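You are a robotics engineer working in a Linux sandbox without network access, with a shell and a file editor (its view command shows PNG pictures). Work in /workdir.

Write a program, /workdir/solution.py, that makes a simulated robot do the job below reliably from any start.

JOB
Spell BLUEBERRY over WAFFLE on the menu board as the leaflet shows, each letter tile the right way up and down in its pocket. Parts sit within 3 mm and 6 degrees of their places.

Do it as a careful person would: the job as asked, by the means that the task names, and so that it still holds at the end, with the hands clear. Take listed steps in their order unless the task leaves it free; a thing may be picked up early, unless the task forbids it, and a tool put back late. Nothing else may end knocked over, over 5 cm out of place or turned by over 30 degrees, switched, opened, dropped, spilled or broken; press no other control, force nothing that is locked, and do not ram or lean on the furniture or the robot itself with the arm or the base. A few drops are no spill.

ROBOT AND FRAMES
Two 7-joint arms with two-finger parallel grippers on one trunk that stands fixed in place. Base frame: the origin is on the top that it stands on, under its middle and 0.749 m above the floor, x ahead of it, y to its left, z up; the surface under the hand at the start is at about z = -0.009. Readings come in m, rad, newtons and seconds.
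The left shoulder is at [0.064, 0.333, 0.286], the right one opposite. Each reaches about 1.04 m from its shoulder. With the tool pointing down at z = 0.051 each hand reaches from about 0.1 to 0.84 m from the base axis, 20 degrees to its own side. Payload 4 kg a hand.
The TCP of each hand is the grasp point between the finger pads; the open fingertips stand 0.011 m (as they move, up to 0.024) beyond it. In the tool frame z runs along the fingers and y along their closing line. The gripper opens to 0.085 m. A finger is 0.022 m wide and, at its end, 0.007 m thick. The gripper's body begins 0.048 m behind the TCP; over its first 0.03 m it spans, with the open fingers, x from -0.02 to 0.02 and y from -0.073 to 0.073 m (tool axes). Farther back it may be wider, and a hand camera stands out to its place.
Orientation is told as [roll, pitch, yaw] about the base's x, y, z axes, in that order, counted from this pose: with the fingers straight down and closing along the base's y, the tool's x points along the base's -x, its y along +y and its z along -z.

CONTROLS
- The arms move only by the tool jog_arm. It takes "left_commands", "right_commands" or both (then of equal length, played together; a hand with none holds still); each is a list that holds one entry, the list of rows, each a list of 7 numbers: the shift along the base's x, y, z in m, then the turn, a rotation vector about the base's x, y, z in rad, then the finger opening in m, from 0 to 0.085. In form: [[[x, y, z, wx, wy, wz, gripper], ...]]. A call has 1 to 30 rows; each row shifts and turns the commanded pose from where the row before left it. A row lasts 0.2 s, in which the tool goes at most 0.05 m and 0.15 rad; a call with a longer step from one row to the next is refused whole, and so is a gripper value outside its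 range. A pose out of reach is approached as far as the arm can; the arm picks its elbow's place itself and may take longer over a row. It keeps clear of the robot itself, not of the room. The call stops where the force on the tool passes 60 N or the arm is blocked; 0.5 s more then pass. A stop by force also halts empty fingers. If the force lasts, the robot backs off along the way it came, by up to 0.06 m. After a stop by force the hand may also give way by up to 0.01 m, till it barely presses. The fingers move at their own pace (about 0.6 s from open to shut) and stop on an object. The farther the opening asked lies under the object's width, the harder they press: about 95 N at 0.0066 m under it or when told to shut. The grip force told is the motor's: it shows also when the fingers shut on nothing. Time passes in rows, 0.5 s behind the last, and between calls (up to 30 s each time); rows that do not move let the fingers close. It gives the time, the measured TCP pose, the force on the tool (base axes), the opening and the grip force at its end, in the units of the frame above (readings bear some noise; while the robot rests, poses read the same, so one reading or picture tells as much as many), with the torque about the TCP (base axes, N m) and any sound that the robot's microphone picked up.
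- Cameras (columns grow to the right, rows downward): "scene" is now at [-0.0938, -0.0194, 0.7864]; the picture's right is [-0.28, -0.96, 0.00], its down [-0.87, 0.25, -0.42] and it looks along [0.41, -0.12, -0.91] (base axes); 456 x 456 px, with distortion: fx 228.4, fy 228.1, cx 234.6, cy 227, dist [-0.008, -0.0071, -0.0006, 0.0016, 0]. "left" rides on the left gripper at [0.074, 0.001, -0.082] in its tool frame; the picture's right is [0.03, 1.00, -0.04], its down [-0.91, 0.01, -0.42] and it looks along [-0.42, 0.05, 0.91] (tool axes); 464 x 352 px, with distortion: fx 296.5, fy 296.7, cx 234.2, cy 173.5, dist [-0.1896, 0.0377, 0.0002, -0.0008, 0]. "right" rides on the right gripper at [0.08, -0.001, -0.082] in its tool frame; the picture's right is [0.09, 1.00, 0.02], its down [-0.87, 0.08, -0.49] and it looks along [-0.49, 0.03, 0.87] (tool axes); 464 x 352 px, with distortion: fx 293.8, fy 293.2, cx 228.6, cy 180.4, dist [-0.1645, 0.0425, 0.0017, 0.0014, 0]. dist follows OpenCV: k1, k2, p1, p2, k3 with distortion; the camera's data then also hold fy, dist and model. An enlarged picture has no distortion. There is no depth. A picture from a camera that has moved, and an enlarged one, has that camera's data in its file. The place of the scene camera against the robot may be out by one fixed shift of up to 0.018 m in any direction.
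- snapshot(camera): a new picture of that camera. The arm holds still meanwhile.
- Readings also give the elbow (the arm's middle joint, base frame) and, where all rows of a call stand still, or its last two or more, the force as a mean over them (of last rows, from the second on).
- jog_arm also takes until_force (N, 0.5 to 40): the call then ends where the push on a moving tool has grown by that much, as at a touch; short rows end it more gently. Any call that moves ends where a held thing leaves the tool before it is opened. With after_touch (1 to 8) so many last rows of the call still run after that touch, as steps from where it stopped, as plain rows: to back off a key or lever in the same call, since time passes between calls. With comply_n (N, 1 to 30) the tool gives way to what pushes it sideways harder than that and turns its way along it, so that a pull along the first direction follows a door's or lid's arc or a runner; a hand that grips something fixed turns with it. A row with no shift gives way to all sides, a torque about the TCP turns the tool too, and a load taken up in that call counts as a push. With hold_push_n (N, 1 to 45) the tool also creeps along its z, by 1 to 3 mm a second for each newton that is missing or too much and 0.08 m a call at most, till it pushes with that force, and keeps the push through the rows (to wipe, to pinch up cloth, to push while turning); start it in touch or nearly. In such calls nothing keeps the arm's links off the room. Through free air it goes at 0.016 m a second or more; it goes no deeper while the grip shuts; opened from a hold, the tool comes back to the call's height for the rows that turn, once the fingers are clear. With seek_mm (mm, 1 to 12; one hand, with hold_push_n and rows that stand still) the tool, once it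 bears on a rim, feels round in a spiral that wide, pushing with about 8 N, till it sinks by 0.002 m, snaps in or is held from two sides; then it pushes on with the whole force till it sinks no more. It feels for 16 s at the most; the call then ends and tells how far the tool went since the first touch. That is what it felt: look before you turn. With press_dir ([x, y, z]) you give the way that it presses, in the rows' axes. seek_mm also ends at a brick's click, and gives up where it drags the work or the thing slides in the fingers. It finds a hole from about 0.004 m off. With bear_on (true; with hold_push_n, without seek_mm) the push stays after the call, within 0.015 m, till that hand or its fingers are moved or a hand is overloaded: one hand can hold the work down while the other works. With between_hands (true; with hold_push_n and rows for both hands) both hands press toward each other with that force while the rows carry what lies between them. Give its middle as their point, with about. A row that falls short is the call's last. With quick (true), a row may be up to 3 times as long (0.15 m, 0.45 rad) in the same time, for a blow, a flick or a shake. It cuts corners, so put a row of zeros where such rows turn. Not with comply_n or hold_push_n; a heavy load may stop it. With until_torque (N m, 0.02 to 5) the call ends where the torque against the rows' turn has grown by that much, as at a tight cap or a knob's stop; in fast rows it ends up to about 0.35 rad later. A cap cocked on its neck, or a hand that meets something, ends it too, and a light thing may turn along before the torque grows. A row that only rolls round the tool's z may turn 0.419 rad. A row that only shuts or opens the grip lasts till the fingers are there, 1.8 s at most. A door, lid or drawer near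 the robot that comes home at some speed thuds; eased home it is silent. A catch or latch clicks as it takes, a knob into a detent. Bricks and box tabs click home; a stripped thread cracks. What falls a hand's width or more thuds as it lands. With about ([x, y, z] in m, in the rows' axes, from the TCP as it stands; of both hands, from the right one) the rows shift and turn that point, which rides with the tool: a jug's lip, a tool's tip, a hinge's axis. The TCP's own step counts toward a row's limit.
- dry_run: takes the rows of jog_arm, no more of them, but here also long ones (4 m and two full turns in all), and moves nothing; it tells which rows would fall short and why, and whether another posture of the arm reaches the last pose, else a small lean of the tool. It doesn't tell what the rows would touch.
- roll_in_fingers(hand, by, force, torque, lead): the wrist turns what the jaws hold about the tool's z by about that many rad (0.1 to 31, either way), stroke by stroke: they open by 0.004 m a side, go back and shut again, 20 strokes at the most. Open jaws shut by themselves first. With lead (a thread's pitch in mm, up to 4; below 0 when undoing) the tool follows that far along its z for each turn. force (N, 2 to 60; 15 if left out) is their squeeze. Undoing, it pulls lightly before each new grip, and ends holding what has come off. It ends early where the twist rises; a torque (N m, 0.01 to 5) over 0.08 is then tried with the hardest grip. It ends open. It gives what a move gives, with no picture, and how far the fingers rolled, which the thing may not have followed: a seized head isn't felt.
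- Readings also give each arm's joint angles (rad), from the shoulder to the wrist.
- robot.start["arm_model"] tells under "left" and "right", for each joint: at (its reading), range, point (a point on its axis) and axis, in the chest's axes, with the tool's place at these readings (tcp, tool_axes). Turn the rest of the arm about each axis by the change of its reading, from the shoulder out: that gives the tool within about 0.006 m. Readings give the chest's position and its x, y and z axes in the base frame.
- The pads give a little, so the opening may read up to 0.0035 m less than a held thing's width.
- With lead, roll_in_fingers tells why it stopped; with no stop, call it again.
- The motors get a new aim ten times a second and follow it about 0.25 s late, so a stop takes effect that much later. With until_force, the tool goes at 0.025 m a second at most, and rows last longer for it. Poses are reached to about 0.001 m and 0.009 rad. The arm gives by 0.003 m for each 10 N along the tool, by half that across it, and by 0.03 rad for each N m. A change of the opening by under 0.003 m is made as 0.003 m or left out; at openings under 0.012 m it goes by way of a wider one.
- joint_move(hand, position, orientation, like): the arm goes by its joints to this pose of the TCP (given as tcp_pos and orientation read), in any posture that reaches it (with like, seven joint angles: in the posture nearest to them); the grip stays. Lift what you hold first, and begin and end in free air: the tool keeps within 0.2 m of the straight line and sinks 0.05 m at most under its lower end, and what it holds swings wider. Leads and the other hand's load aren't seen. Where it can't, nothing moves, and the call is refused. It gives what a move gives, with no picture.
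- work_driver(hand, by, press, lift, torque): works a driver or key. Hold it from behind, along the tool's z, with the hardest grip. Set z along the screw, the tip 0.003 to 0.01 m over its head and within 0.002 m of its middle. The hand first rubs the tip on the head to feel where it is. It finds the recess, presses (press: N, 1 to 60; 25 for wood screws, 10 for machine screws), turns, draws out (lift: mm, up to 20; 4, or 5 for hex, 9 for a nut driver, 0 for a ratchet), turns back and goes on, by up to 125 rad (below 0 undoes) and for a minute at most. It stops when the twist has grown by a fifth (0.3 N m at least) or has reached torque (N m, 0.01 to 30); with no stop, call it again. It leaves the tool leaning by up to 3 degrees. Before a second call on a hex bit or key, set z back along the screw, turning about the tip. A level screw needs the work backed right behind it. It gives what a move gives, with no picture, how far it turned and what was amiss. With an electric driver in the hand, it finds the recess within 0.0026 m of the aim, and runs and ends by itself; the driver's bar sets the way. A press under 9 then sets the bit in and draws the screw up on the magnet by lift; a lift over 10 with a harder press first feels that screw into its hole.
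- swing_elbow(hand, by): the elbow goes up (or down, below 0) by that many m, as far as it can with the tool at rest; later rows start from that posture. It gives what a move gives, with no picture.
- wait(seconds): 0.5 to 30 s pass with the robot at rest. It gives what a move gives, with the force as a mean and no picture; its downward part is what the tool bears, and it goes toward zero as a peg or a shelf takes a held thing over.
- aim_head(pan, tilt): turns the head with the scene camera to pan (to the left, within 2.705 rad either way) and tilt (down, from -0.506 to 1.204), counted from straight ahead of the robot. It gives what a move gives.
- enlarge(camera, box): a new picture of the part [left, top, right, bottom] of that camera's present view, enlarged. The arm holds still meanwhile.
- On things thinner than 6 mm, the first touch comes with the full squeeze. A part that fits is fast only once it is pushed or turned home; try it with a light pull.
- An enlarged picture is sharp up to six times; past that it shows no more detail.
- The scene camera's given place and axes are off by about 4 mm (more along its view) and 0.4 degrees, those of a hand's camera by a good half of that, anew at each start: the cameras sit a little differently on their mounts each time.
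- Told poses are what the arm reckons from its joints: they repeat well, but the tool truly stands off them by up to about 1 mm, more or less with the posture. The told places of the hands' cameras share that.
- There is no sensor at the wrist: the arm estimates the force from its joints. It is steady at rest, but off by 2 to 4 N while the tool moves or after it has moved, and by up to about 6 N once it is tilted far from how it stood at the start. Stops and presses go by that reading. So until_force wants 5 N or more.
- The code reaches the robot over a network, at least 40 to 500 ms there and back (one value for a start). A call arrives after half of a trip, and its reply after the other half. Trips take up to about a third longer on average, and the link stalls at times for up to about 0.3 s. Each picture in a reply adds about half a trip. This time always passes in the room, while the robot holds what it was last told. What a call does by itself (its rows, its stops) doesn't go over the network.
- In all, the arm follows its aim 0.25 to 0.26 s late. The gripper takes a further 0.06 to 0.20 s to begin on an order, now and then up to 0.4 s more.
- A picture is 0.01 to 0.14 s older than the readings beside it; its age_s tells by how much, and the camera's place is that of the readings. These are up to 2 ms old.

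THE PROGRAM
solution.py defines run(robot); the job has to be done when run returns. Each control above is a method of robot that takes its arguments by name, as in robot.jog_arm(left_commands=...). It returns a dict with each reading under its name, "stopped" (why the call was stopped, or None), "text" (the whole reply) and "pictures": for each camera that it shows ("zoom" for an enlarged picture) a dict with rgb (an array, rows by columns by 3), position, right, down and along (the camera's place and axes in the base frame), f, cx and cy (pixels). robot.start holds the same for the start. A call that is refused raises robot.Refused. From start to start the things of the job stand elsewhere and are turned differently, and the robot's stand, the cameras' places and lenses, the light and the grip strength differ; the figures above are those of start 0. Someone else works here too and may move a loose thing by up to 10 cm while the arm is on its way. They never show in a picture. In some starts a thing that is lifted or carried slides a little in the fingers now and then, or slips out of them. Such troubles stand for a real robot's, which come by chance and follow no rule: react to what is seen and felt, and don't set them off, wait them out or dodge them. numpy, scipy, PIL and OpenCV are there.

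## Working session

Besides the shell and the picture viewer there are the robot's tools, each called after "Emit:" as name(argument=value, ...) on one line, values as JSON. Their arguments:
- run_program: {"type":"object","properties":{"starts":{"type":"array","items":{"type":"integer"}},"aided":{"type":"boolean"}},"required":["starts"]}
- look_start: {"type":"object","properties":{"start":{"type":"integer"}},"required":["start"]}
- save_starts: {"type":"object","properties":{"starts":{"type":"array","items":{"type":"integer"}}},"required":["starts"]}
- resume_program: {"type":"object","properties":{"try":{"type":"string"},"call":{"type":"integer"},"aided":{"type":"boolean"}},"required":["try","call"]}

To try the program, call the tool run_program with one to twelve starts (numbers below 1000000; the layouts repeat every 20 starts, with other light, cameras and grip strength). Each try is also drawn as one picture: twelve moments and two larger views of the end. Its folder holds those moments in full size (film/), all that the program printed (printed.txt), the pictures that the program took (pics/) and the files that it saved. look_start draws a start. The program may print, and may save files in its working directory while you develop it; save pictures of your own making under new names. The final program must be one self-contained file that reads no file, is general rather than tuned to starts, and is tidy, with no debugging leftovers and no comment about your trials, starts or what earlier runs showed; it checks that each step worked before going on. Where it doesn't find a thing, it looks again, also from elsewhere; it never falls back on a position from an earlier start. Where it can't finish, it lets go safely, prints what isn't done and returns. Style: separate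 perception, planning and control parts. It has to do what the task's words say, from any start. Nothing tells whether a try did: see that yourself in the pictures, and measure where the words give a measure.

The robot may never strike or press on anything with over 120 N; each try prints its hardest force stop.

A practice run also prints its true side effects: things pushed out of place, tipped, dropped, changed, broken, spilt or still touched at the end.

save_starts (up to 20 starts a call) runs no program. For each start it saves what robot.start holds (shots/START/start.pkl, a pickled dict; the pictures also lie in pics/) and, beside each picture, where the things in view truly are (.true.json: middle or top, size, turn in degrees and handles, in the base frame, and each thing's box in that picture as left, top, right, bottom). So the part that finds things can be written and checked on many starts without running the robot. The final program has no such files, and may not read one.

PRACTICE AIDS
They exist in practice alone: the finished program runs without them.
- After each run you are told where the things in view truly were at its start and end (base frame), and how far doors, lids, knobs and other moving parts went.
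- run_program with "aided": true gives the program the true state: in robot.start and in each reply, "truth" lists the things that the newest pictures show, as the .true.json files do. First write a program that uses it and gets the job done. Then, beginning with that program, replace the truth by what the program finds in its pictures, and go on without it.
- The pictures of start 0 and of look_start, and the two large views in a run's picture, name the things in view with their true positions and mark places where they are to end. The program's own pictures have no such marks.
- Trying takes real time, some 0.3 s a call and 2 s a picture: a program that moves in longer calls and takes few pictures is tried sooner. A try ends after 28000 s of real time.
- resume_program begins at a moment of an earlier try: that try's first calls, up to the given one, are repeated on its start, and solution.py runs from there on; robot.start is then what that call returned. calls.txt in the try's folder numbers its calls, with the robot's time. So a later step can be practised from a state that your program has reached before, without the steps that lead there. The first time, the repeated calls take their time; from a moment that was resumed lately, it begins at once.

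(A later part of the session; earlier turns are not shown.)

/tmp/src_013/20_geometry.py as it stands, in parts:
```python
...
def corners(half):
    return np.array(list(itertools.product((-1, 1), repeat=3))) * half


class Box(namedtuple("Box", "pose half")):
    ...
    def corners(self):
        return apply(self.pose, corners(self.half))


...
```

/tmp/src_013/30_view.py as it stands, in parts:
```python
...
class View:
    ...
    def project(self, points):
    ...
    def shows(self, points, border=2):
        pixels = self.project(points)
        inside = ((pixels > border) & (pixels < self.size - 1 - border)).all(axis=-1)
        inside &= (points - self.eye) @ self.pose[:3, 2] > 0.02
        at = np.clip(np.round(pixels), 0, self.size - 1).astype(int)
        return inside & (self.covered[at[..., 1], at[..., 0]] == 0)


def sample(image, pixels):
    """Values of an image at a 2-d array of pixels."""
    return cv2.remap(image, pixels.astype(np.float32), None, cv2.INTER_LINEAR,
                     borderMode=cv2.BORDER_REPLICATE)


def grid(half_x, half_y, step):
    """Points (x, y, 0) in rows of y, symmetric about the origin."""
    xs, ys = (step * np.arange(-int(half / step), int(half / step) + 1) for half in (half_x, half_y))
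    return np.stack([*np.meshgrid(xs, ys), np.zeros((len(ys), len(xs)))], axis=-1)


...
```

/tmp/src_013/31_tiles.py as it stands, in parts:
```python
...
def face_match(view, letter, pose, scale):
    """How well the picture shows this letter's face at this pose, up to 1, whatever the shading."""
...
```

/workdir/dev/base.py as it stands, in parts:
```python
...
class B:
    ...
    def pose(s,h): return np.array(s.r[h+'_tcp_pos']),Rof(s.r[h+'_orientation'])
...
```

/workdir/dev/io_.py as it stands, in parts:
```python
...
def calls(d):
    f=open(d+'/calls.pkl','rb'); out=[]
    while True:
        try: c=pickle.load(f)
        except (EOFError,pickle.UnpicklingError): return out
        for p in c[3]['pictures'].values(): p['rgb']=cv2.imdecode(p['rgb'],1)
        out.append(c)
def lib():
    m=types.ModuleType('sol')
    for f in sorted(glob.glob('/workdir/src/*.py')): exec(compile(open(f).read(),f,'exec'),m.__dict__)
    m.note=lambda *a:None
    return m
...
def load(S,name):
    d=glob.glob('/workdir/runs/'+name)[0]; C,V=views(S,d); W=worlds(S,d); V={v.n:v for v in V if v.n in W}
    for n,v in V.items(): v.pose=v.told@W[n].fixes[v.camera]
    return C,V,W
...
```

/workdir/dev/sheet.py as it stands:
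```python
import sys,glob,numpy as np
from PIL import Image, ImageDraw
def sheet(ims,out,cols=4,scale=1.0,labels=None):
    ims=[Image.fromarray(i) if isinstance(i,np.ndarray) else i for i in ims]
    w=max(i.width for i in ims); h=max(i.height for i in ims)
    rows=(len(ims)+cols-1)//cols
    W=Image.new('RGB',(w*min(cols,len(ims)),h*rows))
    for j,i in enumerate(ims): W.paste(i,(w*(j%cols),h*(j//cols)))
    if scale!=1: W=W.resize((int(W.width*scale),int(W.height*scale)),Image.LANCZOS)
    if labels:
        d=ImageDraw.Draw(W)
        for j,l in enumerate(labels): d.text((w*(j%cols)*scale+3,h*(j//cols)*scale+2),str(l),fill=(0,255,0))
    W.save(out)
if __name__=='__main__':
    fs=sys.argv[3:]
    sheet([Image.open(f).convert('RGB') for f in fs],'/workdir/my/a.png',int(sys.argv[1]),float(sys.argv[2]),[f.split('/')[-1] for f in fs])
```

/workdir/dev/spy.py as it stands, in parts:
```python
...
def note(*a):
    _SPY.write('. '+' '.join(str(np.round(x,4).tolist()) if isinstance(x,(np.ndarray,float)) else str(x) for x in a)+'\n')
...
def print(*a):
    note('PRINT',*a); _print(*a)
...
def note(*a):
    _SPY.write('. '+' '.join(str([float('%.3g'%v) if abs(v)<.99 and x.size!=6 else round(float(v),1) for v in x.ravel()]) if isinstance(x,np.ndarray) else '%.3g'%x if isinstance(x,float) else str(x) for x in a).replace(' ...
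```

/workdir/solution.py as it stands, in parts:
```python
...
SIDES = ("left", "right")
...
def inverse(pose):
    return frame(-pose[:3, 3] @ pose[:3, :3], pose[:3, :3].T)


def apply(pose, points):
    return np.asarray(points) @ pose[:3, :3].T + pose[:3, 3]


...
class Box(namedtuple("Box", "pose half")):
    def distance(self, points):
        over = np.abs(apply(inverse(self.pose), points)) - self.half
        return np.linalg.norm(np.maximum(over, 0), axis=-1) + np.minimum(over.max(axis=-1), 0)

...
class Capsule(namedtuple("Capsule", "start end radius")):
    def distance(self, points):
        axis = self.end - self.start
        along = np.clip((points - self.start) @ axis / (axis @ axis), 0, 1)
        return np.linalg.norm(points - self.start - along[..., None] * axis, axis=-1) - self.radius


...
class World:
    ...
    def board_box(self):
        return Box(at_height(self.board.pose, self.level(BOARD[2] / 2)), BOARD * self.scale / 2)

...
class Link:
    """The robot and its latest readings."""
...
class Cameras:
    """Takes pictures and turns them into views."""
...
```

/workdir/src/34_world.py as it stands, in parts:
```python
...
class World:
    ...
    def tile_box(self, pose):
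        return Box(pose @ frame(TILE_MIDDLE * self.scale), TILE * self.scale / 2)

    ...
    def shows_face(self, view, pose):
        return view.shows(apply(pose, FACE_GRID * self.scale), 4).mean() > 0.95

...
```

```bash
cd /workdir && for f in runs/0*/log.txt; do grep -B3 "left the tool" $f | grep -v "^. off\|dry_run" | cut -c1-130 | sed "s|^|$(basename $(dirname $f)) |"; done; grep -h "held match" runs/01[123]*/log.txt | tr -d '[]' | awk '{if (($5^2+$6^2+$7^2)>6 || ($8^2+$9^2+$10^2)>3600) print}'
```

```text
010_start11 . board fit 104 0.6047
010_start11 . PRINT Trying again: the board does not show where it was.
010_start11   #332 jog_arm t592.3  r n16 [0.4169,-0.3677,0.073] [-0.005,-0.004,2.927] q[-0.1,0.5,0.1,2.1,-0.1,0.5,-0.0] F[-0.8,0.3,0.3] w0.029
011_start15   #583 jog_arm t1540.1 {'until_force': 8} r n9 [0.1183,0.1502,0.0268] [-0.001,0.005,-0.005] q[1.1,0.9,-0.6,1.7,0.6,0.8,1.2] F[1.2,
011_start15   #584 jog_arm t1542.0  r n3 [0.1184,0.1502,0.0268] [-0.001,0.005,-0.005] q[1.1,0.9,-0.6,1.7,0.6,0.8,1.2] F[1.4,0.1,1.0] w0.0432/7
011_start15   #585 jog_arm t1543.6  r n5 [0.1188,0.1504,0.0756] [-0.001,0.003,-0.005] q[1.1,0.8,-0.6,1.7,0.6,0.9,1.2] F[1.7,0.1,-0.4] w0.0336/
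011_start5   #311 jog_arm t637.6  l n5 [0.2896,0.4175,0.0765] [-0.004,0.21,-0.321] q[0.4,0.5,0.9,2.3,-0.4,0.7,-2.0] F[1.1,-1.0,-0.6] w0.042/2
011_start5   #313 jog_arm t639.1  l n30 [0.3734,0.4054,0.0762] [-0.002,0.021,-0.321] q[0.3,0.5,0.7,2.2,-0.6,0.6,-1.9] F[0.7,-1.3,0.1] w0.0318
012_start118   #215 jog_arm t449.3  r n5 [0.0692,-0.5648,0.0715] [-0.002,-0.211,1.123] q[-1.3,0.5,0.5,2.3,-0.5,0.6,0.1] F[1.2,-0.7,0.7] w0.032/
012_start118   #217 jog_arm t454.3  r n30 [0.2552,-0.2472,0.0709] [0.002,-0.201,-2.771] q[0.3,0.4,-0.1,2.4,0.1,0.5,-0.1] F[1.5,-0.2,1.8] w0.021
. held match 0.928 0.4 1.7 -2.8 -22.7 -9.2 -0.2
. held match 0.855 -0.8 9.6 -5.0 56.3 -15.9 2.3
. held match 0.945 0.4 -2.7 -1.9 7.8 -5.5 -3.3
. held match 0.918 -0.4 -0.8 -3.1 18.6 -16.8 3.5
. held match 0.953 -1.9 2.1 -1.4 8.8 -5.6 -9.1
. held match 0.922 0.3 -1.0 -4.7 3.7 2.2 -0.3
. held match 0.932 0.7 -1.3 -2.1 -0.8 8.6 -10.4
. held match 0.913 0.3 0.2 -0.0 67.5 9.4 6.7
. held match 0.88 -0.0 -0.9 -4.1 92.9 15.9 0.1
. held match 0.94 -0.0 -1.4 -2.9 16.8 3.6 -1.5
. held match 0.884 -0.0 1.3 -2.9 -70.6 -9.5 0.9
. held match 0.979 -0.5 0.1 -3.2 -4.4 -12.9 -0.6
. held match 0.936 -0.2 -0.1 -3.3 65.5 16.1 -4.0
. held match 0.949 0.9 -1.4 -2.1 -1.1 -3.0 0.4
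. held match 0.851 0.1 0.7 -3.6 20.4 -20.6 -20.3
. held match 0.938 -0.3 -1.2 -2.2 5.1 2.1 5.0
. held match 0.942 -0.3 0.5 2.2 51.6 38.0 1.7
. held match 0.94 -0.3 1.6 -1.9 19.4 -3.4 -4.2
. held match 0.942 0.6 2.6 -1.7 -4.2 3.7 2.3
. held match 0.772 3.4 -0.1 -0.7 6.1 -19.3 3.2
. held match 0.942 0.1 -1.1 -2.7 16.8 -3.1 1.2
. held match 0.911 -0.9 -2.0 -3.9 -117.3 -39.1 21.1
. held match 0.909 0.4 0.0 2.0 -74.6 27.4 -5.3
. held match 0.921 -6.6 -4.8 -7.4 -69.2 57.8 12.5
. held match 0.898 0.1 0.1 1.6 90.2 85.2 -4.4
. held match 0.919 -0.0 -1.4 -2.5 -53.7 -42.1 7.4
. held match 0.963 -4.8 3.8 -7.4 75.7 43.0 -13.0
. held match 0.797 -0.3 -12.1 -9.8 -107.9 -6.2 4.6
. held match 0.93 -0.3 -0.7 -4.0 40.8 -0.9 -2.8
. held match 0.927 -2.1 0.2 -3.1 12.4 46.1 -1.3
. held match 0.937 -0.8 1.1 -2.2 -0.5 2.3 4.0
. held match 0.909 -0.3 0.7 -4.9 25.5 13.0 7.5
. held match 0.949 -3.9 -0.4 -6.1 -2.6 -48.8 -4.7
. held match 0.777 1.7 0.8 2.2 -119.9 93.6 27.2
. held match 0.968 -1.6 0.9 -2.3 30.0 13.7 -6.1
. held match 0.935 3.3 -0.3 -6.9 25.4 -161.9 11.9
. held match 0.914 -1.1 -0.3 -0.4 79.4 -22.8 -17.3
. held match 0.961 1.6 -0.7 2.1 2.5 1.0 3.3
. held match 0.921 -1.1 0.4 -3.9 9.8 -7.7 0.9
. held match 0.891 -0.6 0.2 -0.1 61.8 -29.6 -14.7
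. held match 0.895 0.8 -4.1 -0.7 -5.5 -5.8 -6.5
. held match 0.925 0.1 3.5 -2.8 27.3 -12.3 1.3
. held match 0.917 -6.1 -0.2 -2.4 -4.5 17.2 2.4
. held match 0.881 -0.2 -0.6 1.1 93.1 74.8 1.6
. held match 0.932 0.1 0.4 -3.6 11.9 3.6 4.1
. held match 0.931 -0.6 0.7 -4.6 40.8 -22.4 -22.6
```

```bash
cd /workdir && cat > dev/chaos.py <<'E'
# ---- development only: lets carried tiles fall, to practise recovery
_CH=dict(p=0.45,most=7,board=0.85,speed=True)
_rng=None; _drops=0; _world=None
_view2=Cameras.view
def _chaos_view(self,camera,picture):
    global _world; _world=self.world; return _view2(self,camera,picture)
Cameras.view=_chaos_view
_call=Link.call
def _chaos_call(self,name,**k):
    global _rng,_drops
    if _rng is None: _rng=np.random.default_rng(int(abs(self.readings['pictures']['scene']['f'])*1000)+_SEED)
    h=next((h for h in SIDES if h+'_commands' in k),None)
    if name=='jog_arm' and len(k)==1 and _drops<_CH['most'] and self.readings[h+'_finger_force']>5:
        rows=np.array(k[h+'_commands'][0]); w=self.readings[h+'_grip_width']
        P=np.array(self.readings[h+'_tcp_pos'])+np.cumsum(rows[:,:3],0)
        if len(rows)>6 and rows[0,6]<w-0.003 and _rng.random()<_CH['p']:
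            over=[i for i in range(len(rows)) if _world.board_box().distance(np.r_[P[i,:2],_world.table+0.01])<0.015]
            if over or _rng.random()>_CH['board']:
                i=max(0,_rng.choice(over if over and _rng.random()<_CH['board'] else range(len(rows)))-1)
                shut=rows[0,6]; rows=rows[:i+4].copy(); rows[i:,6]=w+0.008
                _call(self,name,**{h+'_commands':[rows.tolist()]})
                r=_call(self,name,**{h+'_commands':[[[0,0,0,0,0,0,shut]]*2]})
                _drops+=1; note('CHAOS',apply(inverse(_world.board.pose),P[min(i+1,len(P)-1)])*1e3)
                return {**r,'stopped':'the held thing left the tool'}
    return _call(self,name,**k)
Link.call=_chaos_call
_SEED=0
E
cat > chaos.sh <<'E'
#!/bin/bash
cd /workdir && cat src/*.py dev/spy.py dev/chaos.py > solution.py && python3 -c "import ast;ast.parse(open('solution.py').read())" && wc -l solution.py
E
chmod +x chaos.sh; ./chaos.sh
```

```text
2015 solution.py
```

Emit:
run_program(starts=[126,127,129,131], aided=true)

```text
start 126: the program ran to its end; ended at 1333 s after 689 calls; force stops 0; side effects: none; picture: runs/016_start126/film.png
truly, at the start (base frame, m): menu board middle [0.311, 0.136, 0.008], turned -103.0 degrees; letter b tile middle [0.454, 0.42, 0.006], turned 33.0 degrees; letter l tile middle [0.346, 0.641, 0.006], turned -125.0 degrees; letter u tile middle [0.44, -0.197, 0.006], turned -124.0 degrees; letter e tile middle [0.308, 0.393, 0.006], turned -130.0 degrees; letter b tile middle [0.495, -0.093, 0.006], turned -120.0 degrees; letter r tile middle [0.085, -0.021, 0.006], turned 95.0 degrees; letter r tile middle [0.285, -0.194, 0.006], turned 69.0 degrees; letter y tile middle [0.187, 0.336, 0.006], turned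 161.0 degrees; letter a tile middle [0.118, -0.169, 0.006], turned 95.0 degrees; letter f tile middle [0.401, -0.316, 0.006], turned -71.0 degrees; letter f tile middle [0.379, 0.375, 0.006], turned -174.0 degrees; letter l tile middle [0.318, 0.504, 0.006], turned 80.0 degrees; letter e tile middle [0.382, -0.224, 0.006], turned -103.0 degrees; leaflet middle [0.589, 0.143, 0.122], turned -99.0 degrees; letter p tile middle [0.296, -0.111, 0.006], turned -86.0 degrees
truly, at the end (base frame, m): menu board middle [0.311, 0.136, 0.008], turned -103.0 degrees; letter b tile middle [0.367, 0.29, 0.021], turned -103.0 degrees; letter l tile middle [0.358, 0.251, 0.021], turned -103.0 degrees; letter u tile middle [0.348, 0.212, 0.021], turned -103.0 degrees; letter e tile middle [0.321, 0.092, 0.021], turned -103.0 degrees; letter b tile middle [0.33, 0.132, 0.021], turned -103.0 degrees; letter e tile middle [0.235, 0.049, 0.021], turned -103.0 degrees; letter r tile middle [0.302, 0.012, 0.021], turned -103.0 degrees; letter r tile middle [0.311, 0.052, 0.021], turned -103.0 degrees; letter y tile middle [0.293, -0.027, 0.021], turned -103.0 degrees; letter w tile middle [0.281, 0.248, 0.021], turned -103.0 degrees; letter a tile middle [0.272, 0.208, 0.021], turned -103.0 degrees; letter f tile middle [0.263, 0.168, 0.021], turned -104.0 degrees; letter f tile middle [0.254, 0.129, 0.021], turned -103.0 degrees; letter l tile middle [0.245, 0.089, 0.021], turned -103.0 degrees; letter e tile middle [0.339, 0.172, 0.021], turned -103.0 degrees
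Setback: the E does not show where it was.
Setback: the right arm did not get through its move.
Setback: the left arm did not get through its move.
Setback: the A does not show where it was.
Setback: the right arm did not get through its move.
Setback: the left arm did not get through its move.
Setback: no U can be had.
Setback: no U can be had.
Setback: no U can be had.
Setback: no U can be had.
Setback: no U can be had.
Setback: no U can be had.
Setback: no U can be had.
Setback: no U can be had.
Setback: no U can be had.
Setback: no U can be had.
Setback: no U can be had.
Setback: the left arm did not get through its move.
Setback: the left arm did not get through its move.
Setback: the left arm did not get through its move.
Done: the board reads BLUEBERRY over WAFFLE.

start 127: the program ran to its end; ended at 2494 s after 1366 calls; force stops 0; side effects: none; picture: runs/016_start127/film.png
truly, at the start (base frame, m): menu board middle [0.347, 0.003, 0.001], turned -93.0 degrees; letter b tile middle [0.307, 0.266, -0.001], turned -78.0 degrees; letter l tile middle [0.073, -0.115, -0.001], turned -71.0 degrees; letter u tile middle [0.472, -0.262, -0.001], turned 89.0 degrees; letter e tile middle [0.35, -0.25, -0.001], turned 117.0 degrees; letter b tile middle [0.268, -0.339, -0.001], turned 91.0 degrees; letter e tile middle [0.303, 0.342, -0.001], turned -68.0 degrees; letter r tile middle [0.164, 0.316, -0.001], turned -103.0 degrees; letter r tile middle [0.211, 0.371, -0.001], turned -129.0 degrees; letter y tile middle [0.465, 0.32, -0.001], turned -51.0 degrees; letter w tile middle [0.415, 0.487, -0.001], turned 70.0 degrees; letter a tile middle [0.375, 0.29, -0.001], turned -72.0 degrees; letter f tile middle [0.421, -0.25, -0.001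], turned -179.0 degrees; letter f tile middle [0.472, -0.323, -0.001], turned -12.0 degrees; letter l tile middle [0.262, -0.411, -0.001], turned -146.0 degrees; letter e tile middle [0.152, 0.142, -0.001], turned 147.0 degrees
truly, at the end (base frame, m): 
Setback: the left arm did not get through its move.
Setback: the left arm did not get through its move.
Setback: the left arm did not get through its move.
Setback: the left arm did not get through its move.
Setback: the left arm did not get through its move.
Setback: no B can be had.
Setback: no B can be had.
Setback: no B can be had.
Setback: no B can be had.
Setback: no B can be had.
Setback: no B can be had.
Setback: no B can be had.
Setback: no B can be had.
Setback: no B can be had.
Setback: the right arm did not get through its move.
Setback: the right arm did not get through its move.
Setback: no R can be had.
Setback: no R can be had.
Setback: no R can be had.
Setback: the B does not show where it was.
Setback: no R can be had.
Setback: no R can be had.
Setback: the B does not show where it was.
Setback: no R can be had.
Setback: no R can be had.
Setback: no R can be had.
Not done: the B of BLUEBERRY, pocket 5.
Not done: the R of BLUEBERRY, pocket 8.

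start 129: the program ran to its end; ended at 2474 s after 1359 calls; force stops 0; side effects: none; picture: runs/016_start129/film.png
truly, at the start (base frame, m): menu board middle [0.394, -0.062, 0.007], turned -84.0 degrees; letter b tile middle [0.591, -0.446, 0.005], turned -47.0 degrees; letter l tile middle [0.356, -0.438, 0.005], turned -174.0 degrees; letter u tile middle [0.445, -0.321, 0.005], turned -18.0 degrees; letter e tile middle [0.431, -0.391, 0.005], turned 99.0 degrees; letter b tile middle [0.24, 0.317, 0.005], turned 171.0 degrees; letter e tile middle [0.353, 0.388, 0.005], turned 75.0 degrees; letter r tile middle [0.576, -0.327, 0.005], turned 108.0 degrees; letter r tile middle [0.222, 0.441, 0.005], turned 23.0 degrees; letter y tile middle [0.2, 0.148, 0.005], turned -90.0 degrees; letter w tile middle [0.315, 0.254, 0.005], turned 76.0 degrees; letter a tile middle [0.128, -0.269, 0.005], turned 30.0 degrees; letter f tile middle [0.401, 0.18, 0.005], turned 134.0 degrees; letter f tile middle [0.19, -0.454, 0.005], turned -34.0 degrees; letter l tile middle [0.461, 0.284, 0.005], turned -175.0 degrees; letter e tile middle [0.139, 0.224, 0.005], turned -75.0 degrees
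truly, at the end (base frame, m): menu board middle [0.394, -0.062, 0.007], turned -84.0 degrees; letter b tile middle [0.395, 0.088, 0.019], turned -84.0 degrees; letter l tile middle [0.35, -0.122, 0.019], turned -84.0 degrees; letter u tile middle [0.403, 0.014, 0.019], turned -84.0 degrees; letter e tile middle [0.407, -0.023, 0.019], turned -84.0 degrees; letter b tile middle [0.411, -0.06, 0.019], turned -84.0 degrees; letter e tile middle [0.415, -0.097, 0.019], turned -84.0 degrees; letter r tile middle [0.418, -0.134, 0.019], turned -84.0 degrees; letter r tile middle [0.422, -0.17, 0.019], turned -84.0 degrees; letter y tile middle [0.426, -0.207, 0.019], turned -84.0 degrees; letter w tile middle [0.335, 0.025, 0.019], turned -84.0 degrees; letter a tile middle [0.267, -0.127, 0.005], turned -110.0 degrees; letter f tile middle [0.342, -0.048, 0.019], turned -84.0 degrees; letter f tile middle [0.347, -0.086, 0.019], turned -84.0 degrees; letter l tile middle [0.399, 0.051, 0.019], turned -84.0 degrees; letter e tile middle [0.354, -0.159, 0.019], turned -84.0 degrees
Setback: the right arm did not get through its move.
Setback: the B does not show where it was.
Setback: the left arm did not get through its move.
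Setback: the L does not show where it was.
Setback: the right arm did not get through its move.
Setback: the left arm did not get through its move.
Setback: the right arm did not get through its move.
Setback: the right arm did not get through its move.
Setback: the left arm did not get through its move.
Setback: no A can be had.
Setback: no A can be had.
Setback: no A can be had.
Setback: no A can be had.
Setback: no A can be had.
Setback: no A can be had.
Setback: no A can be had.
Setback: no A can be had.
Setback: no A can be had.
Setback: no A can be had.
Setback: no A can be had.
Not done: the A of WAFFLE, pocket 11.

start 131: the program ran to its end; ended at 2504 s after 1161 calls; force stops 0; side effects: none; picture: runs/016_start131/film.png
truly, at the start (base frame, m): menu board middle [0.351, -0.077, 0.007], turned -91.0 degrees; letter b tile middle [0.284, 0.258, 0.005], turned -135.0 degrees; letter l tile middle [0.207, -0.263, 0.005], turned 96.0 degrees; letter u tile middle [0.364, -0.332, 0.005], turned -120.0 degrees; letter e tile middle [0.29, -0.374, 0.005], turned 123.0 degrees; letter b tile middle [0.46, -0.408, 0.005], turned 146.0 degrees; letter e tile middle [0.322, 0.158, 0.005], turned 123.0 degrees; letter r tile middle [0.257, -0.459, 0.005], turned 180.0 degrees; letter r tile middle [0.126, 0.208, 0.005], turned -62.0 degrees; letter y tile middle [0.269, 0.197, 0.005], turned -19.0 degrees; letter w tile middle [0.506, -0.524, 0.005], turned -138.0 degrees; letter a tile middle [0.416, -0.367, 0.005], turned 167.0 degrees; letter f tile middle [0.198, 0.216, 0.005], turned 6.0 degrees; letter f tile middle [0.276, 0.388, 0.005], turned -94.0 degrees; letter l tile middle [0.108, 0.104, 0.005], turned -139.0 degrees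; letter e tile middle [0.501, 0.167, 0.005], turned -53.0 degrees
truly, at the end (base frame, m): menu board middle [0.351, -0.077, 0.007], turned -91.0 degrees; letter b tile middle [0.368, -0.078, 0.02], turned -91.0 degrees; letter l tile middle [0.298, -0.134, 0.02], turned -91.0 degrees; letter u tile middle [0.37, -0.001, 0.02], turned -91.0 degrees; letter e tile middle [0.298, -0.172, 0.02], turned -91.0 degrees; letter b tile middle [0.371, 0.076, 0.02], turned -91.0 degrees; letter e tile middle [0.368, -0.116, 0.02], turned -91.0 degrees; letter r tile middle [0.367, -0.193, 0.02], turned -91.0 degrees; letter r tile middle [0.367, -0.154, 0.02], turned -91.0 degrees; letter y tile middle [0.365, -0.231, 0.02], turned -91.0 degrees; letter w tile middle [0.302, 0.019, 0.02], turned -91.0 degrees; letter a tile middle [0.3, -0.019, 0.02], turned -91.0 degrees; letter f tile middle [0.3, -0.057, 0.02], turned -91.0 degrees; letter f tile middle [0.332, -0.055, 0.031], turned -91.0 degrees; letter l tile middle [0.371, 0.037, 0.02], turned -91.0 degrees; letter e tile middle [0.369, -0.039, 0.02], turned -91.0 degrees
Setback: the right arm did not get through its move.
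Setback: the right arm did not get through its move.
Setback: the Y does not show where it was.
Setback: no F can be had.
Setback: no F can be had.
Setback: no F can be had.
Setback: no F can be had.
Setback: no F can be had.
Setback: no F can be had.
Setback: no F can be had.
Setback: no F can be had.
Setback: no F can be had.
Setback: no F can be had.
Not done: the F of WAFFLE, pocket 13.
```

```bash
cd /workdir && for d in runs/016*; do echo == $d; awk '/^  #/{c=$1} /CHAOS/{print c,$0; m=1; k=0} /new tile/{if(m&&k++<2)print "   ",c,$0} /can be had/{if(p!=$0)print "   ",c,$0; p=$0}' $d/log.txt | cut -c1-110; done
```

```text
== runs/016_start126
#322 . CHAOS [-42.4 -121.5 61.8]
    #324 . new tile W [0.168 0.207 0.0153] 97.1 0
    #339 . new tile W [0.281 0.248 0.0321] -103 8.54e-07
#353 . CHAOS [66.4 -27.2 65.0]
    #358 . new tile A [0.252 0.0436 0.0421] 168 0.000178
#382 . CHAOS [-21.4 -53.6 64.7]
    #387 . new tile A [0.258 0.149 0.0321] -134 8.54e-07
    #402 . new tile A [0.272 0.209 0.0321] -103 8.54e-07
#431 . CHAOS [-40.7 -12.7 62.2]
    #433 . new tile F [0.329 0.205 0.0497] -131 0.00933
    #436 . new tile E [0.339 0.172 0.0321] -103 8.54e-07
    #485 . PRINT Setback: no U can be had.
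#524 . CHAOS [-13.5 -7.3 62.0]
    #526 . new tile L [0.32 0.171 0.0502] -144 0.0011
    #529 . new tile U [0.348 0.212 0.0321] -104 0
#609 . CHAOS [-272.0 -56.0 63.9]
    #614 . new tile E [0.3 0.45 0.0153] -105 8.54e-07
#625 . CHAOS [-86.9 12.4 63.8]
    #630 . new tile E [0.346 0.25 0.0498] -103 0.00315
    #652 . new tile E [0.372 0.296 0.0274] -104 2.24
== runs/016_start127
#151 . CHAOS [115.3 37.1 60.8]
    #156 . new tile E [0.372 -0.136 0.0235] 169 8.54e-07
#166 . CHAOS [17.4 29.1 63.3]
    #171 . new tile E [0.378 -0.0353 0.0235] -137 8.54e-07
#181 . CHAOS [14.7 29.2 64.5]
    #186 . new tile E [0.374 -0.0305 0.0235] -129 1.21e-06
    #201 . new tile E [0.366 0.0411 0.0235] -93.3 0
#211 . CHAOS [106.9 13.7 61.9]
    #216 . new tile B [0.354 -0.142 0.0261] -159 10.9
    #231 . new tile B [0.193 -0.077 0.00793] 90.5 0
#242 . CHAOS [69.1 -95.3 60.2]
    #263 . new tile B [0.197 -0.0675 0.0101] 72.2 89.7
    #267 . PRINT Setback: no B can be had.
    #283 . new tile E [0.363 -0.0351 0.0235] -93 8.54e-07
#309 . CHAOS [-145.4 -93.9 59.9]
    #314 . new tile R [0.225 0.181 0.00793] 26.1 1.21e-06
    #330 . new tile R [0.361 -0.0728 0.0235] -93.1 1.21e-06
#356 . CHAOS [-128.0 -78.4 60.2]
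    #413 . new tile L [-0.118 0.00695 0.00793] 116 1.21e-06
    #447 . PRINT Setback: no R can be had.
    #562 . new tile B [0.195 -0.0674 0.017] 75.6 45.6
== runs/016_start129
#93 . CHAOS [-148.1 16.9 60.8]
    #98 . new tile B [0.368 0.0521 0.0281] -92.5 1.48e-06
    #132 . new tile B [0.396 0.0881 0.0281] -83.7 0
#145 . CHAOS [-111.1 17.1 60.6]
    #147 . new tile L [0.401 0.0523 0.0356] -62.5 29
    #150 . new tile L [0.401 0.0525 0.0379] -67.3 28.9
#198 . CHAOS [-74.2 17.4 60.4]
    #200 . new tile U [0.411 0.00436 0.033] -86.7 0.00756
    #224 . new tile U [0.403 0.0133 0.0281] -83.9 8.54e-07
#272 . CHAOS [-192.4 -56.4 62.9]
    #274 . new tile E [0.318 0.167 0.0129] -115 0
#288 . CHAOS [-50.7 14.9 60.5]
    #293 . new tile E [0.389 0.0426 0.0446] -99.1 0.00283
    #308 . new tile U [0.404 0.0138 0.0281] -84.2 1.21e-06
#387 . CHAOS [78.5 24.5 61.1]
    #389 . new tile R [0.415 -0.111 0.0439] -53.5 0.0101
    #444 . new tile R [0.419 -0.134 0.0281] -83.5 8.54e-07
#493 . CHAOS [-0.407 -109.7 61.7]
    #585 . PRINT Setback: no A can be had.
    #1155 . new tile F [0.342 -0.0482 0.0281] -83.7 1.21e-06
    #1205 . new tile F [0.268 -0.255 0.0129] -45.2 1.48e-06
== runs/016_start131
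#235 . CHAOS [-50.0 -0.277 61.1]
    #240 . new tile W [0.385 -0.0639 0.0461] -101 0.00383
    #274 . new tile E [0.37 -0.0392 0.0298] -90.9 0
#337 . CHAOS [-1.0 -39.8 62.5]
    #504 . PRINT Setback: no F can be had.
    #1112 . new tile L [0.299 -0.134 0.0298] -91 0
    #1131 . new tile F [0.37 -0.0389 0.0298] -91.3 0
```

```bash
cd /workdir && cat > dev/show.py <<'E'
import sys,os; sys.path.insert(0,'/workdir/dev')
from io_ import *
from sheet import sheet
if os.path.exists('/workdir/my/a.png'): os.remove('/workdir/my/a.png')
ims=[];L=[]
for a in sys.argv[3:]:
    if not a.isdigit(): C={c[0]:c for c in calls(glob.glob('/workdir/runs/'+a+'*')[0] if not os.path.isdir('/workdir/runs/'+a) else '/workdir/runs/'+a)}; continue
    n=int(a)
    while C[n][1] not in('snapshot','enlarge'): n+=1
    ims.append(list(C[n][3]['pictures'].values())[0]['rgb']); L.append(str(n))
sheet(ims,'/workdir/my/a.png',int(sys.argv[1]),float(sys.argv[2]),L)
E
python3 dev/show.py 3 1 016_start126 433 016_start127 245 263 359 016_start129 494 496 016_start131 338 340 344
```

```text
(no output)
```

View /workdir/my/a.png

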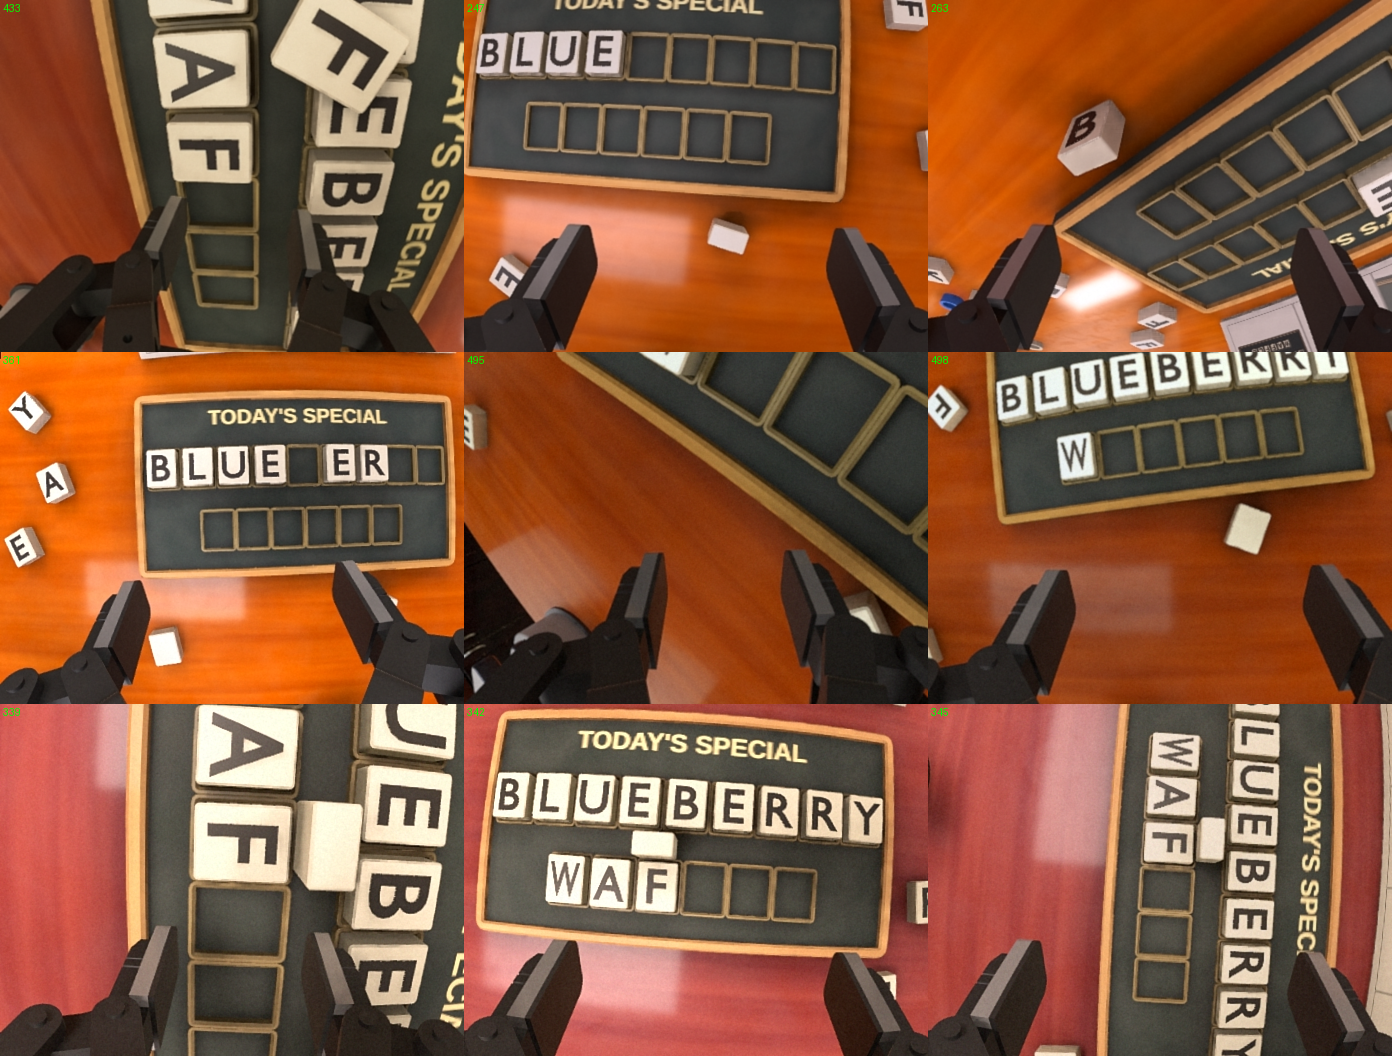

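```bash
cd /workdir && cat > dev/white.py <<'E'
import sys; sys.path.insert(0,'/workdir/dev')
from io_ import *
S=lib()
def hull(v,pts):
    m=np.zeros(v.grey.shape,np.uint8)
    if ((pts-v.eye)@v.pose[:3,2]).min()>0.02: cv2.fillConvexPoly(m,cv2.convexHull(np.clip(v.project(pts),-3000,3000).round().astype(np.int32)),1)
    return m
k=np.ones((3,3),np.uint8); D={}
for d in sorted(glob.glob('/workdir/runs/01[23]*')):
    name=d.split('/')[-1]; C,V,W=load(S,name); R=dict(side=[],table=[],slate=[],wood=[])
    for n,v in V.items():
        w=W[n]
        if w.doubt or v.camera=='scene' or n%2: continue
        for t in w.tiles:
            if t.pocket is None and w.shows_face(v,t.pose) and S.face_match(v,t.letter,t.pose,w.scale)>0.85:
                c=w.tile_box(t.pose).corners(); m=hull(v,c); top=hull(v,c[c[:,2]>t.pose[2,3]-0.002]); ok=v.covered==0
                R['side'].append(v.rgb[(cv2.erode(m,k,iterations=2)>top)&ok]); R['table'].append(v.rgb[(cv2.dilate(m,k,iterations=12)>cv2.dilate(m,k,iterations=3))&ok][::3])
        for key,pts in (('slate',S.grid(0.17,0.001,0.004)+(0,0.055,0)),('wood',S.grid(0.17,0.001,0.004)+(0,-0.101,0.006))):
            P=S.apply(w.board.pose,pts*w.scale); sh=v.shows(P); R[key].append(S.sample(v.rgb,v.project(P))[sh])
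    s=name
    for key,x in R.items():
        x=np.concatenate(x); g=(x.min(1)+5)/(x.max(1)+5); D[name,key]=x
        s+=' %s g%s b%s'%(key,(np.percentile(g,(3,50,97))*100).astype(int),np.percentile(x[:,0],(3,50,97)).astype(int))
    print(s)
pickle.dump(D,open('/tmp/white.pkl','wb'))
E
python3 dev/white.py
```

```text
012_start100 side g[65 80 92] b[ 87 135 219] table g[24 35 77] b[ 78 133 167] slate g[84 89 96] b[34 48 63] wood g[49 55 67] b[135 201 222]
012_start101 side g[51 62 75] b[ 83 116 172] table g[14 24 58] b[ 85 130 170] slate g[80 85 87] b[44 56 70] wood g[40 44 54] b[190 223 254]
012_start104 side g[50 67 84] b[ 52 110 218] table g[28 35 64] b[ 70 140 192] slate g[77 84 89] b[28 40 52] wood g[43 47 55] b[121 185 207]
012_start114 side g[66 81 94] b[ 73 156 255] table g[31 82 98] b[ 49 106 255] slate g[90 96 99] b[43 65 91] wood g[42 52 75] b[ 69 243 255]
012_start115 side g[69 75 85] b[128 171 231] table g[29 35 63] b[106 156 206] slate g[83 88 92] b[ 33  44 170] wood g[46 51 57] b[137 189 225]
012_start117 side g[54 70 81] b[ 87 124 181] table g[30 37 78] b[ 57 108 164] slate g[84 88 91] b[37 54 93] wood g[50 56 67] b[141 209 238]
012_start118 side g[63 72 83] b[ 97 137 194] table g[25 36 69] b[ 91 156 202] slate g[86 96 99] b[ 38  53 226] wood g[51 56 67] b[137 199 223]
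012_start119 side g[48 63 79] b[109 146 219] table g[ 6 15 62] b[100 192 245] slate g[80 86 94] b[ 45  65 175] wood g[40 50 67] b[186 241 255]
013_start120 side g[66 73 89] b[ 98 129 186] table g[36 44 80] b[ 95 142 220] slate g[84 88 91] b[32 51 74] wood g[46 52 66] b[189 241 255]
013_start126 side g[55 65 76] b[106 146 205] table g[18 22 62] b[ 81 127 177] slate g[73 82 92] b[35 53 73] wood g[39 41 49] b[162 202 237]
013_start127 side g[56 69 77] b[117 148 193] table g[ 2  7 49] b[110 173 231] slate g[89 95 98] b[41 60 90] wood g[41 46 60] b[184 243 255]
013_start128 side g[48 64 78] b[101 154 211] table g[ 3  9 54] b[ 93 157 209] slate g[87 91 94] b[34 54 78] wood g[42 50 64] b[144 216 245]
013_start129 side g[55 66 82] b[106 145 224] table g[ 6 20 64] b[ 84 143 186] slate g[88 91 94] b[36 50 68] wood g[38 47 63] b[148 199 223]
013_start130 side g[62 75 87] b[ 86 137 212] table g[26 32 70] b[105 182 238] slate g[82 94 98] b[37 59 81] wood g[52 57 68] b[142 218 255]
013_start131 side g[50 61 76] b[ 93 139 196] table g[34 43 80] b[ 77 139 207] slate g[73 86 90] b[46 64 77] wood g[43 51 63] b[101 253 255]
013_start132 side g[68 76 88] b[119 150 216] table g[39 45 59] b[ 86 138 177] slate g[87 90 94] b[43 68 92] wood g[49 55 68] b[173 236 255]
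013_start133 side g[58 77 91] b[ 72 132 186] table g[42 50 86] b[ 67 133 192] slate g[77 82 86] b[35 52 73] wood g[48 54 74] b[ 53 216 253]
013_start136 side g[66 78 86] b[ 97 127 191] table g[26 32 64] b[ 72 122 165] slate g[84 88 92] b[36 48 73] wood g[50 54 72] b[ 63 202 234]
```

```bash
cd /workdir && awk '/^  #/{c=substr($1,2)+0} c>=431&&c<=490&&/^\. (tiles|new|MOVE|PRINT|seat|held)/{print c,$0}' runs/016_start126/log.txt | cut -c1-130; python3 dev/show.py 3 1 016_start126 436 441 484 016_start127 413 562 016_start129 1205
```

```text
433 . new tile F [0.329 0.205 0.0497] -131 0.00933
433 . tiles BFFA gone E
433 . PRINT Setback: the left arm did not get through its move.
436 . new tile E [0.339 0.172 0.0321] -103 8.54e-07
436 . tiles LFFBWABRREE gone U
439 . tiles FWBFALBRREYE gone 
442 . tiles BFLBFERWRE gone 
445 . tiles BLFBWEAFRR gone 
448 . tiles FALBFWERRYP gone 
454 . tiles EBFFALYPW gone 
457 . tiles LBFRBEFWAE gone 
460 . tiles WAFBFEBRE gone 
464 . tiles FFLBABWERE gone 
467 . tiles LBFFEAEW gone 
472 . tiles  gone 
473 . tiles BYEPRRKE gone 
474 . tiles EYPRR gone 
475 . new tile F [0.339 0.21 0.0321] -132 8.54e-07
475 . tiles FLBBFLERARTWE gone 
476 . tiles  gone 
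477 . tiles  gone 
478 . tiles  gone 
479 . tiles L gone 
480 . tiles LT gone 
483 . new tile U [0.707 -0.673 0.0153] -112 1.21e-06
483 . tiles U gone 
485 . PRINT Setback: no U can be had.
485 . PRINT Setback: no U can be had.
485 . PRINT Setback: no U can be had.
485 . PRINT Setback: no U can be had.
485 . PRINT Setback: no U can be had.
485 . PRINT Setback: no U can be had.
485 . PRINT Setback: no U can be had.
485 . PRINT Setback: no U can be had.
485 . PRINT Setback: no U can be had.
485 . PRINT Setback: no U can be had.
485 . PRINT Setback: no U can be had.
488 . tiles BFLWFABE gone F
```

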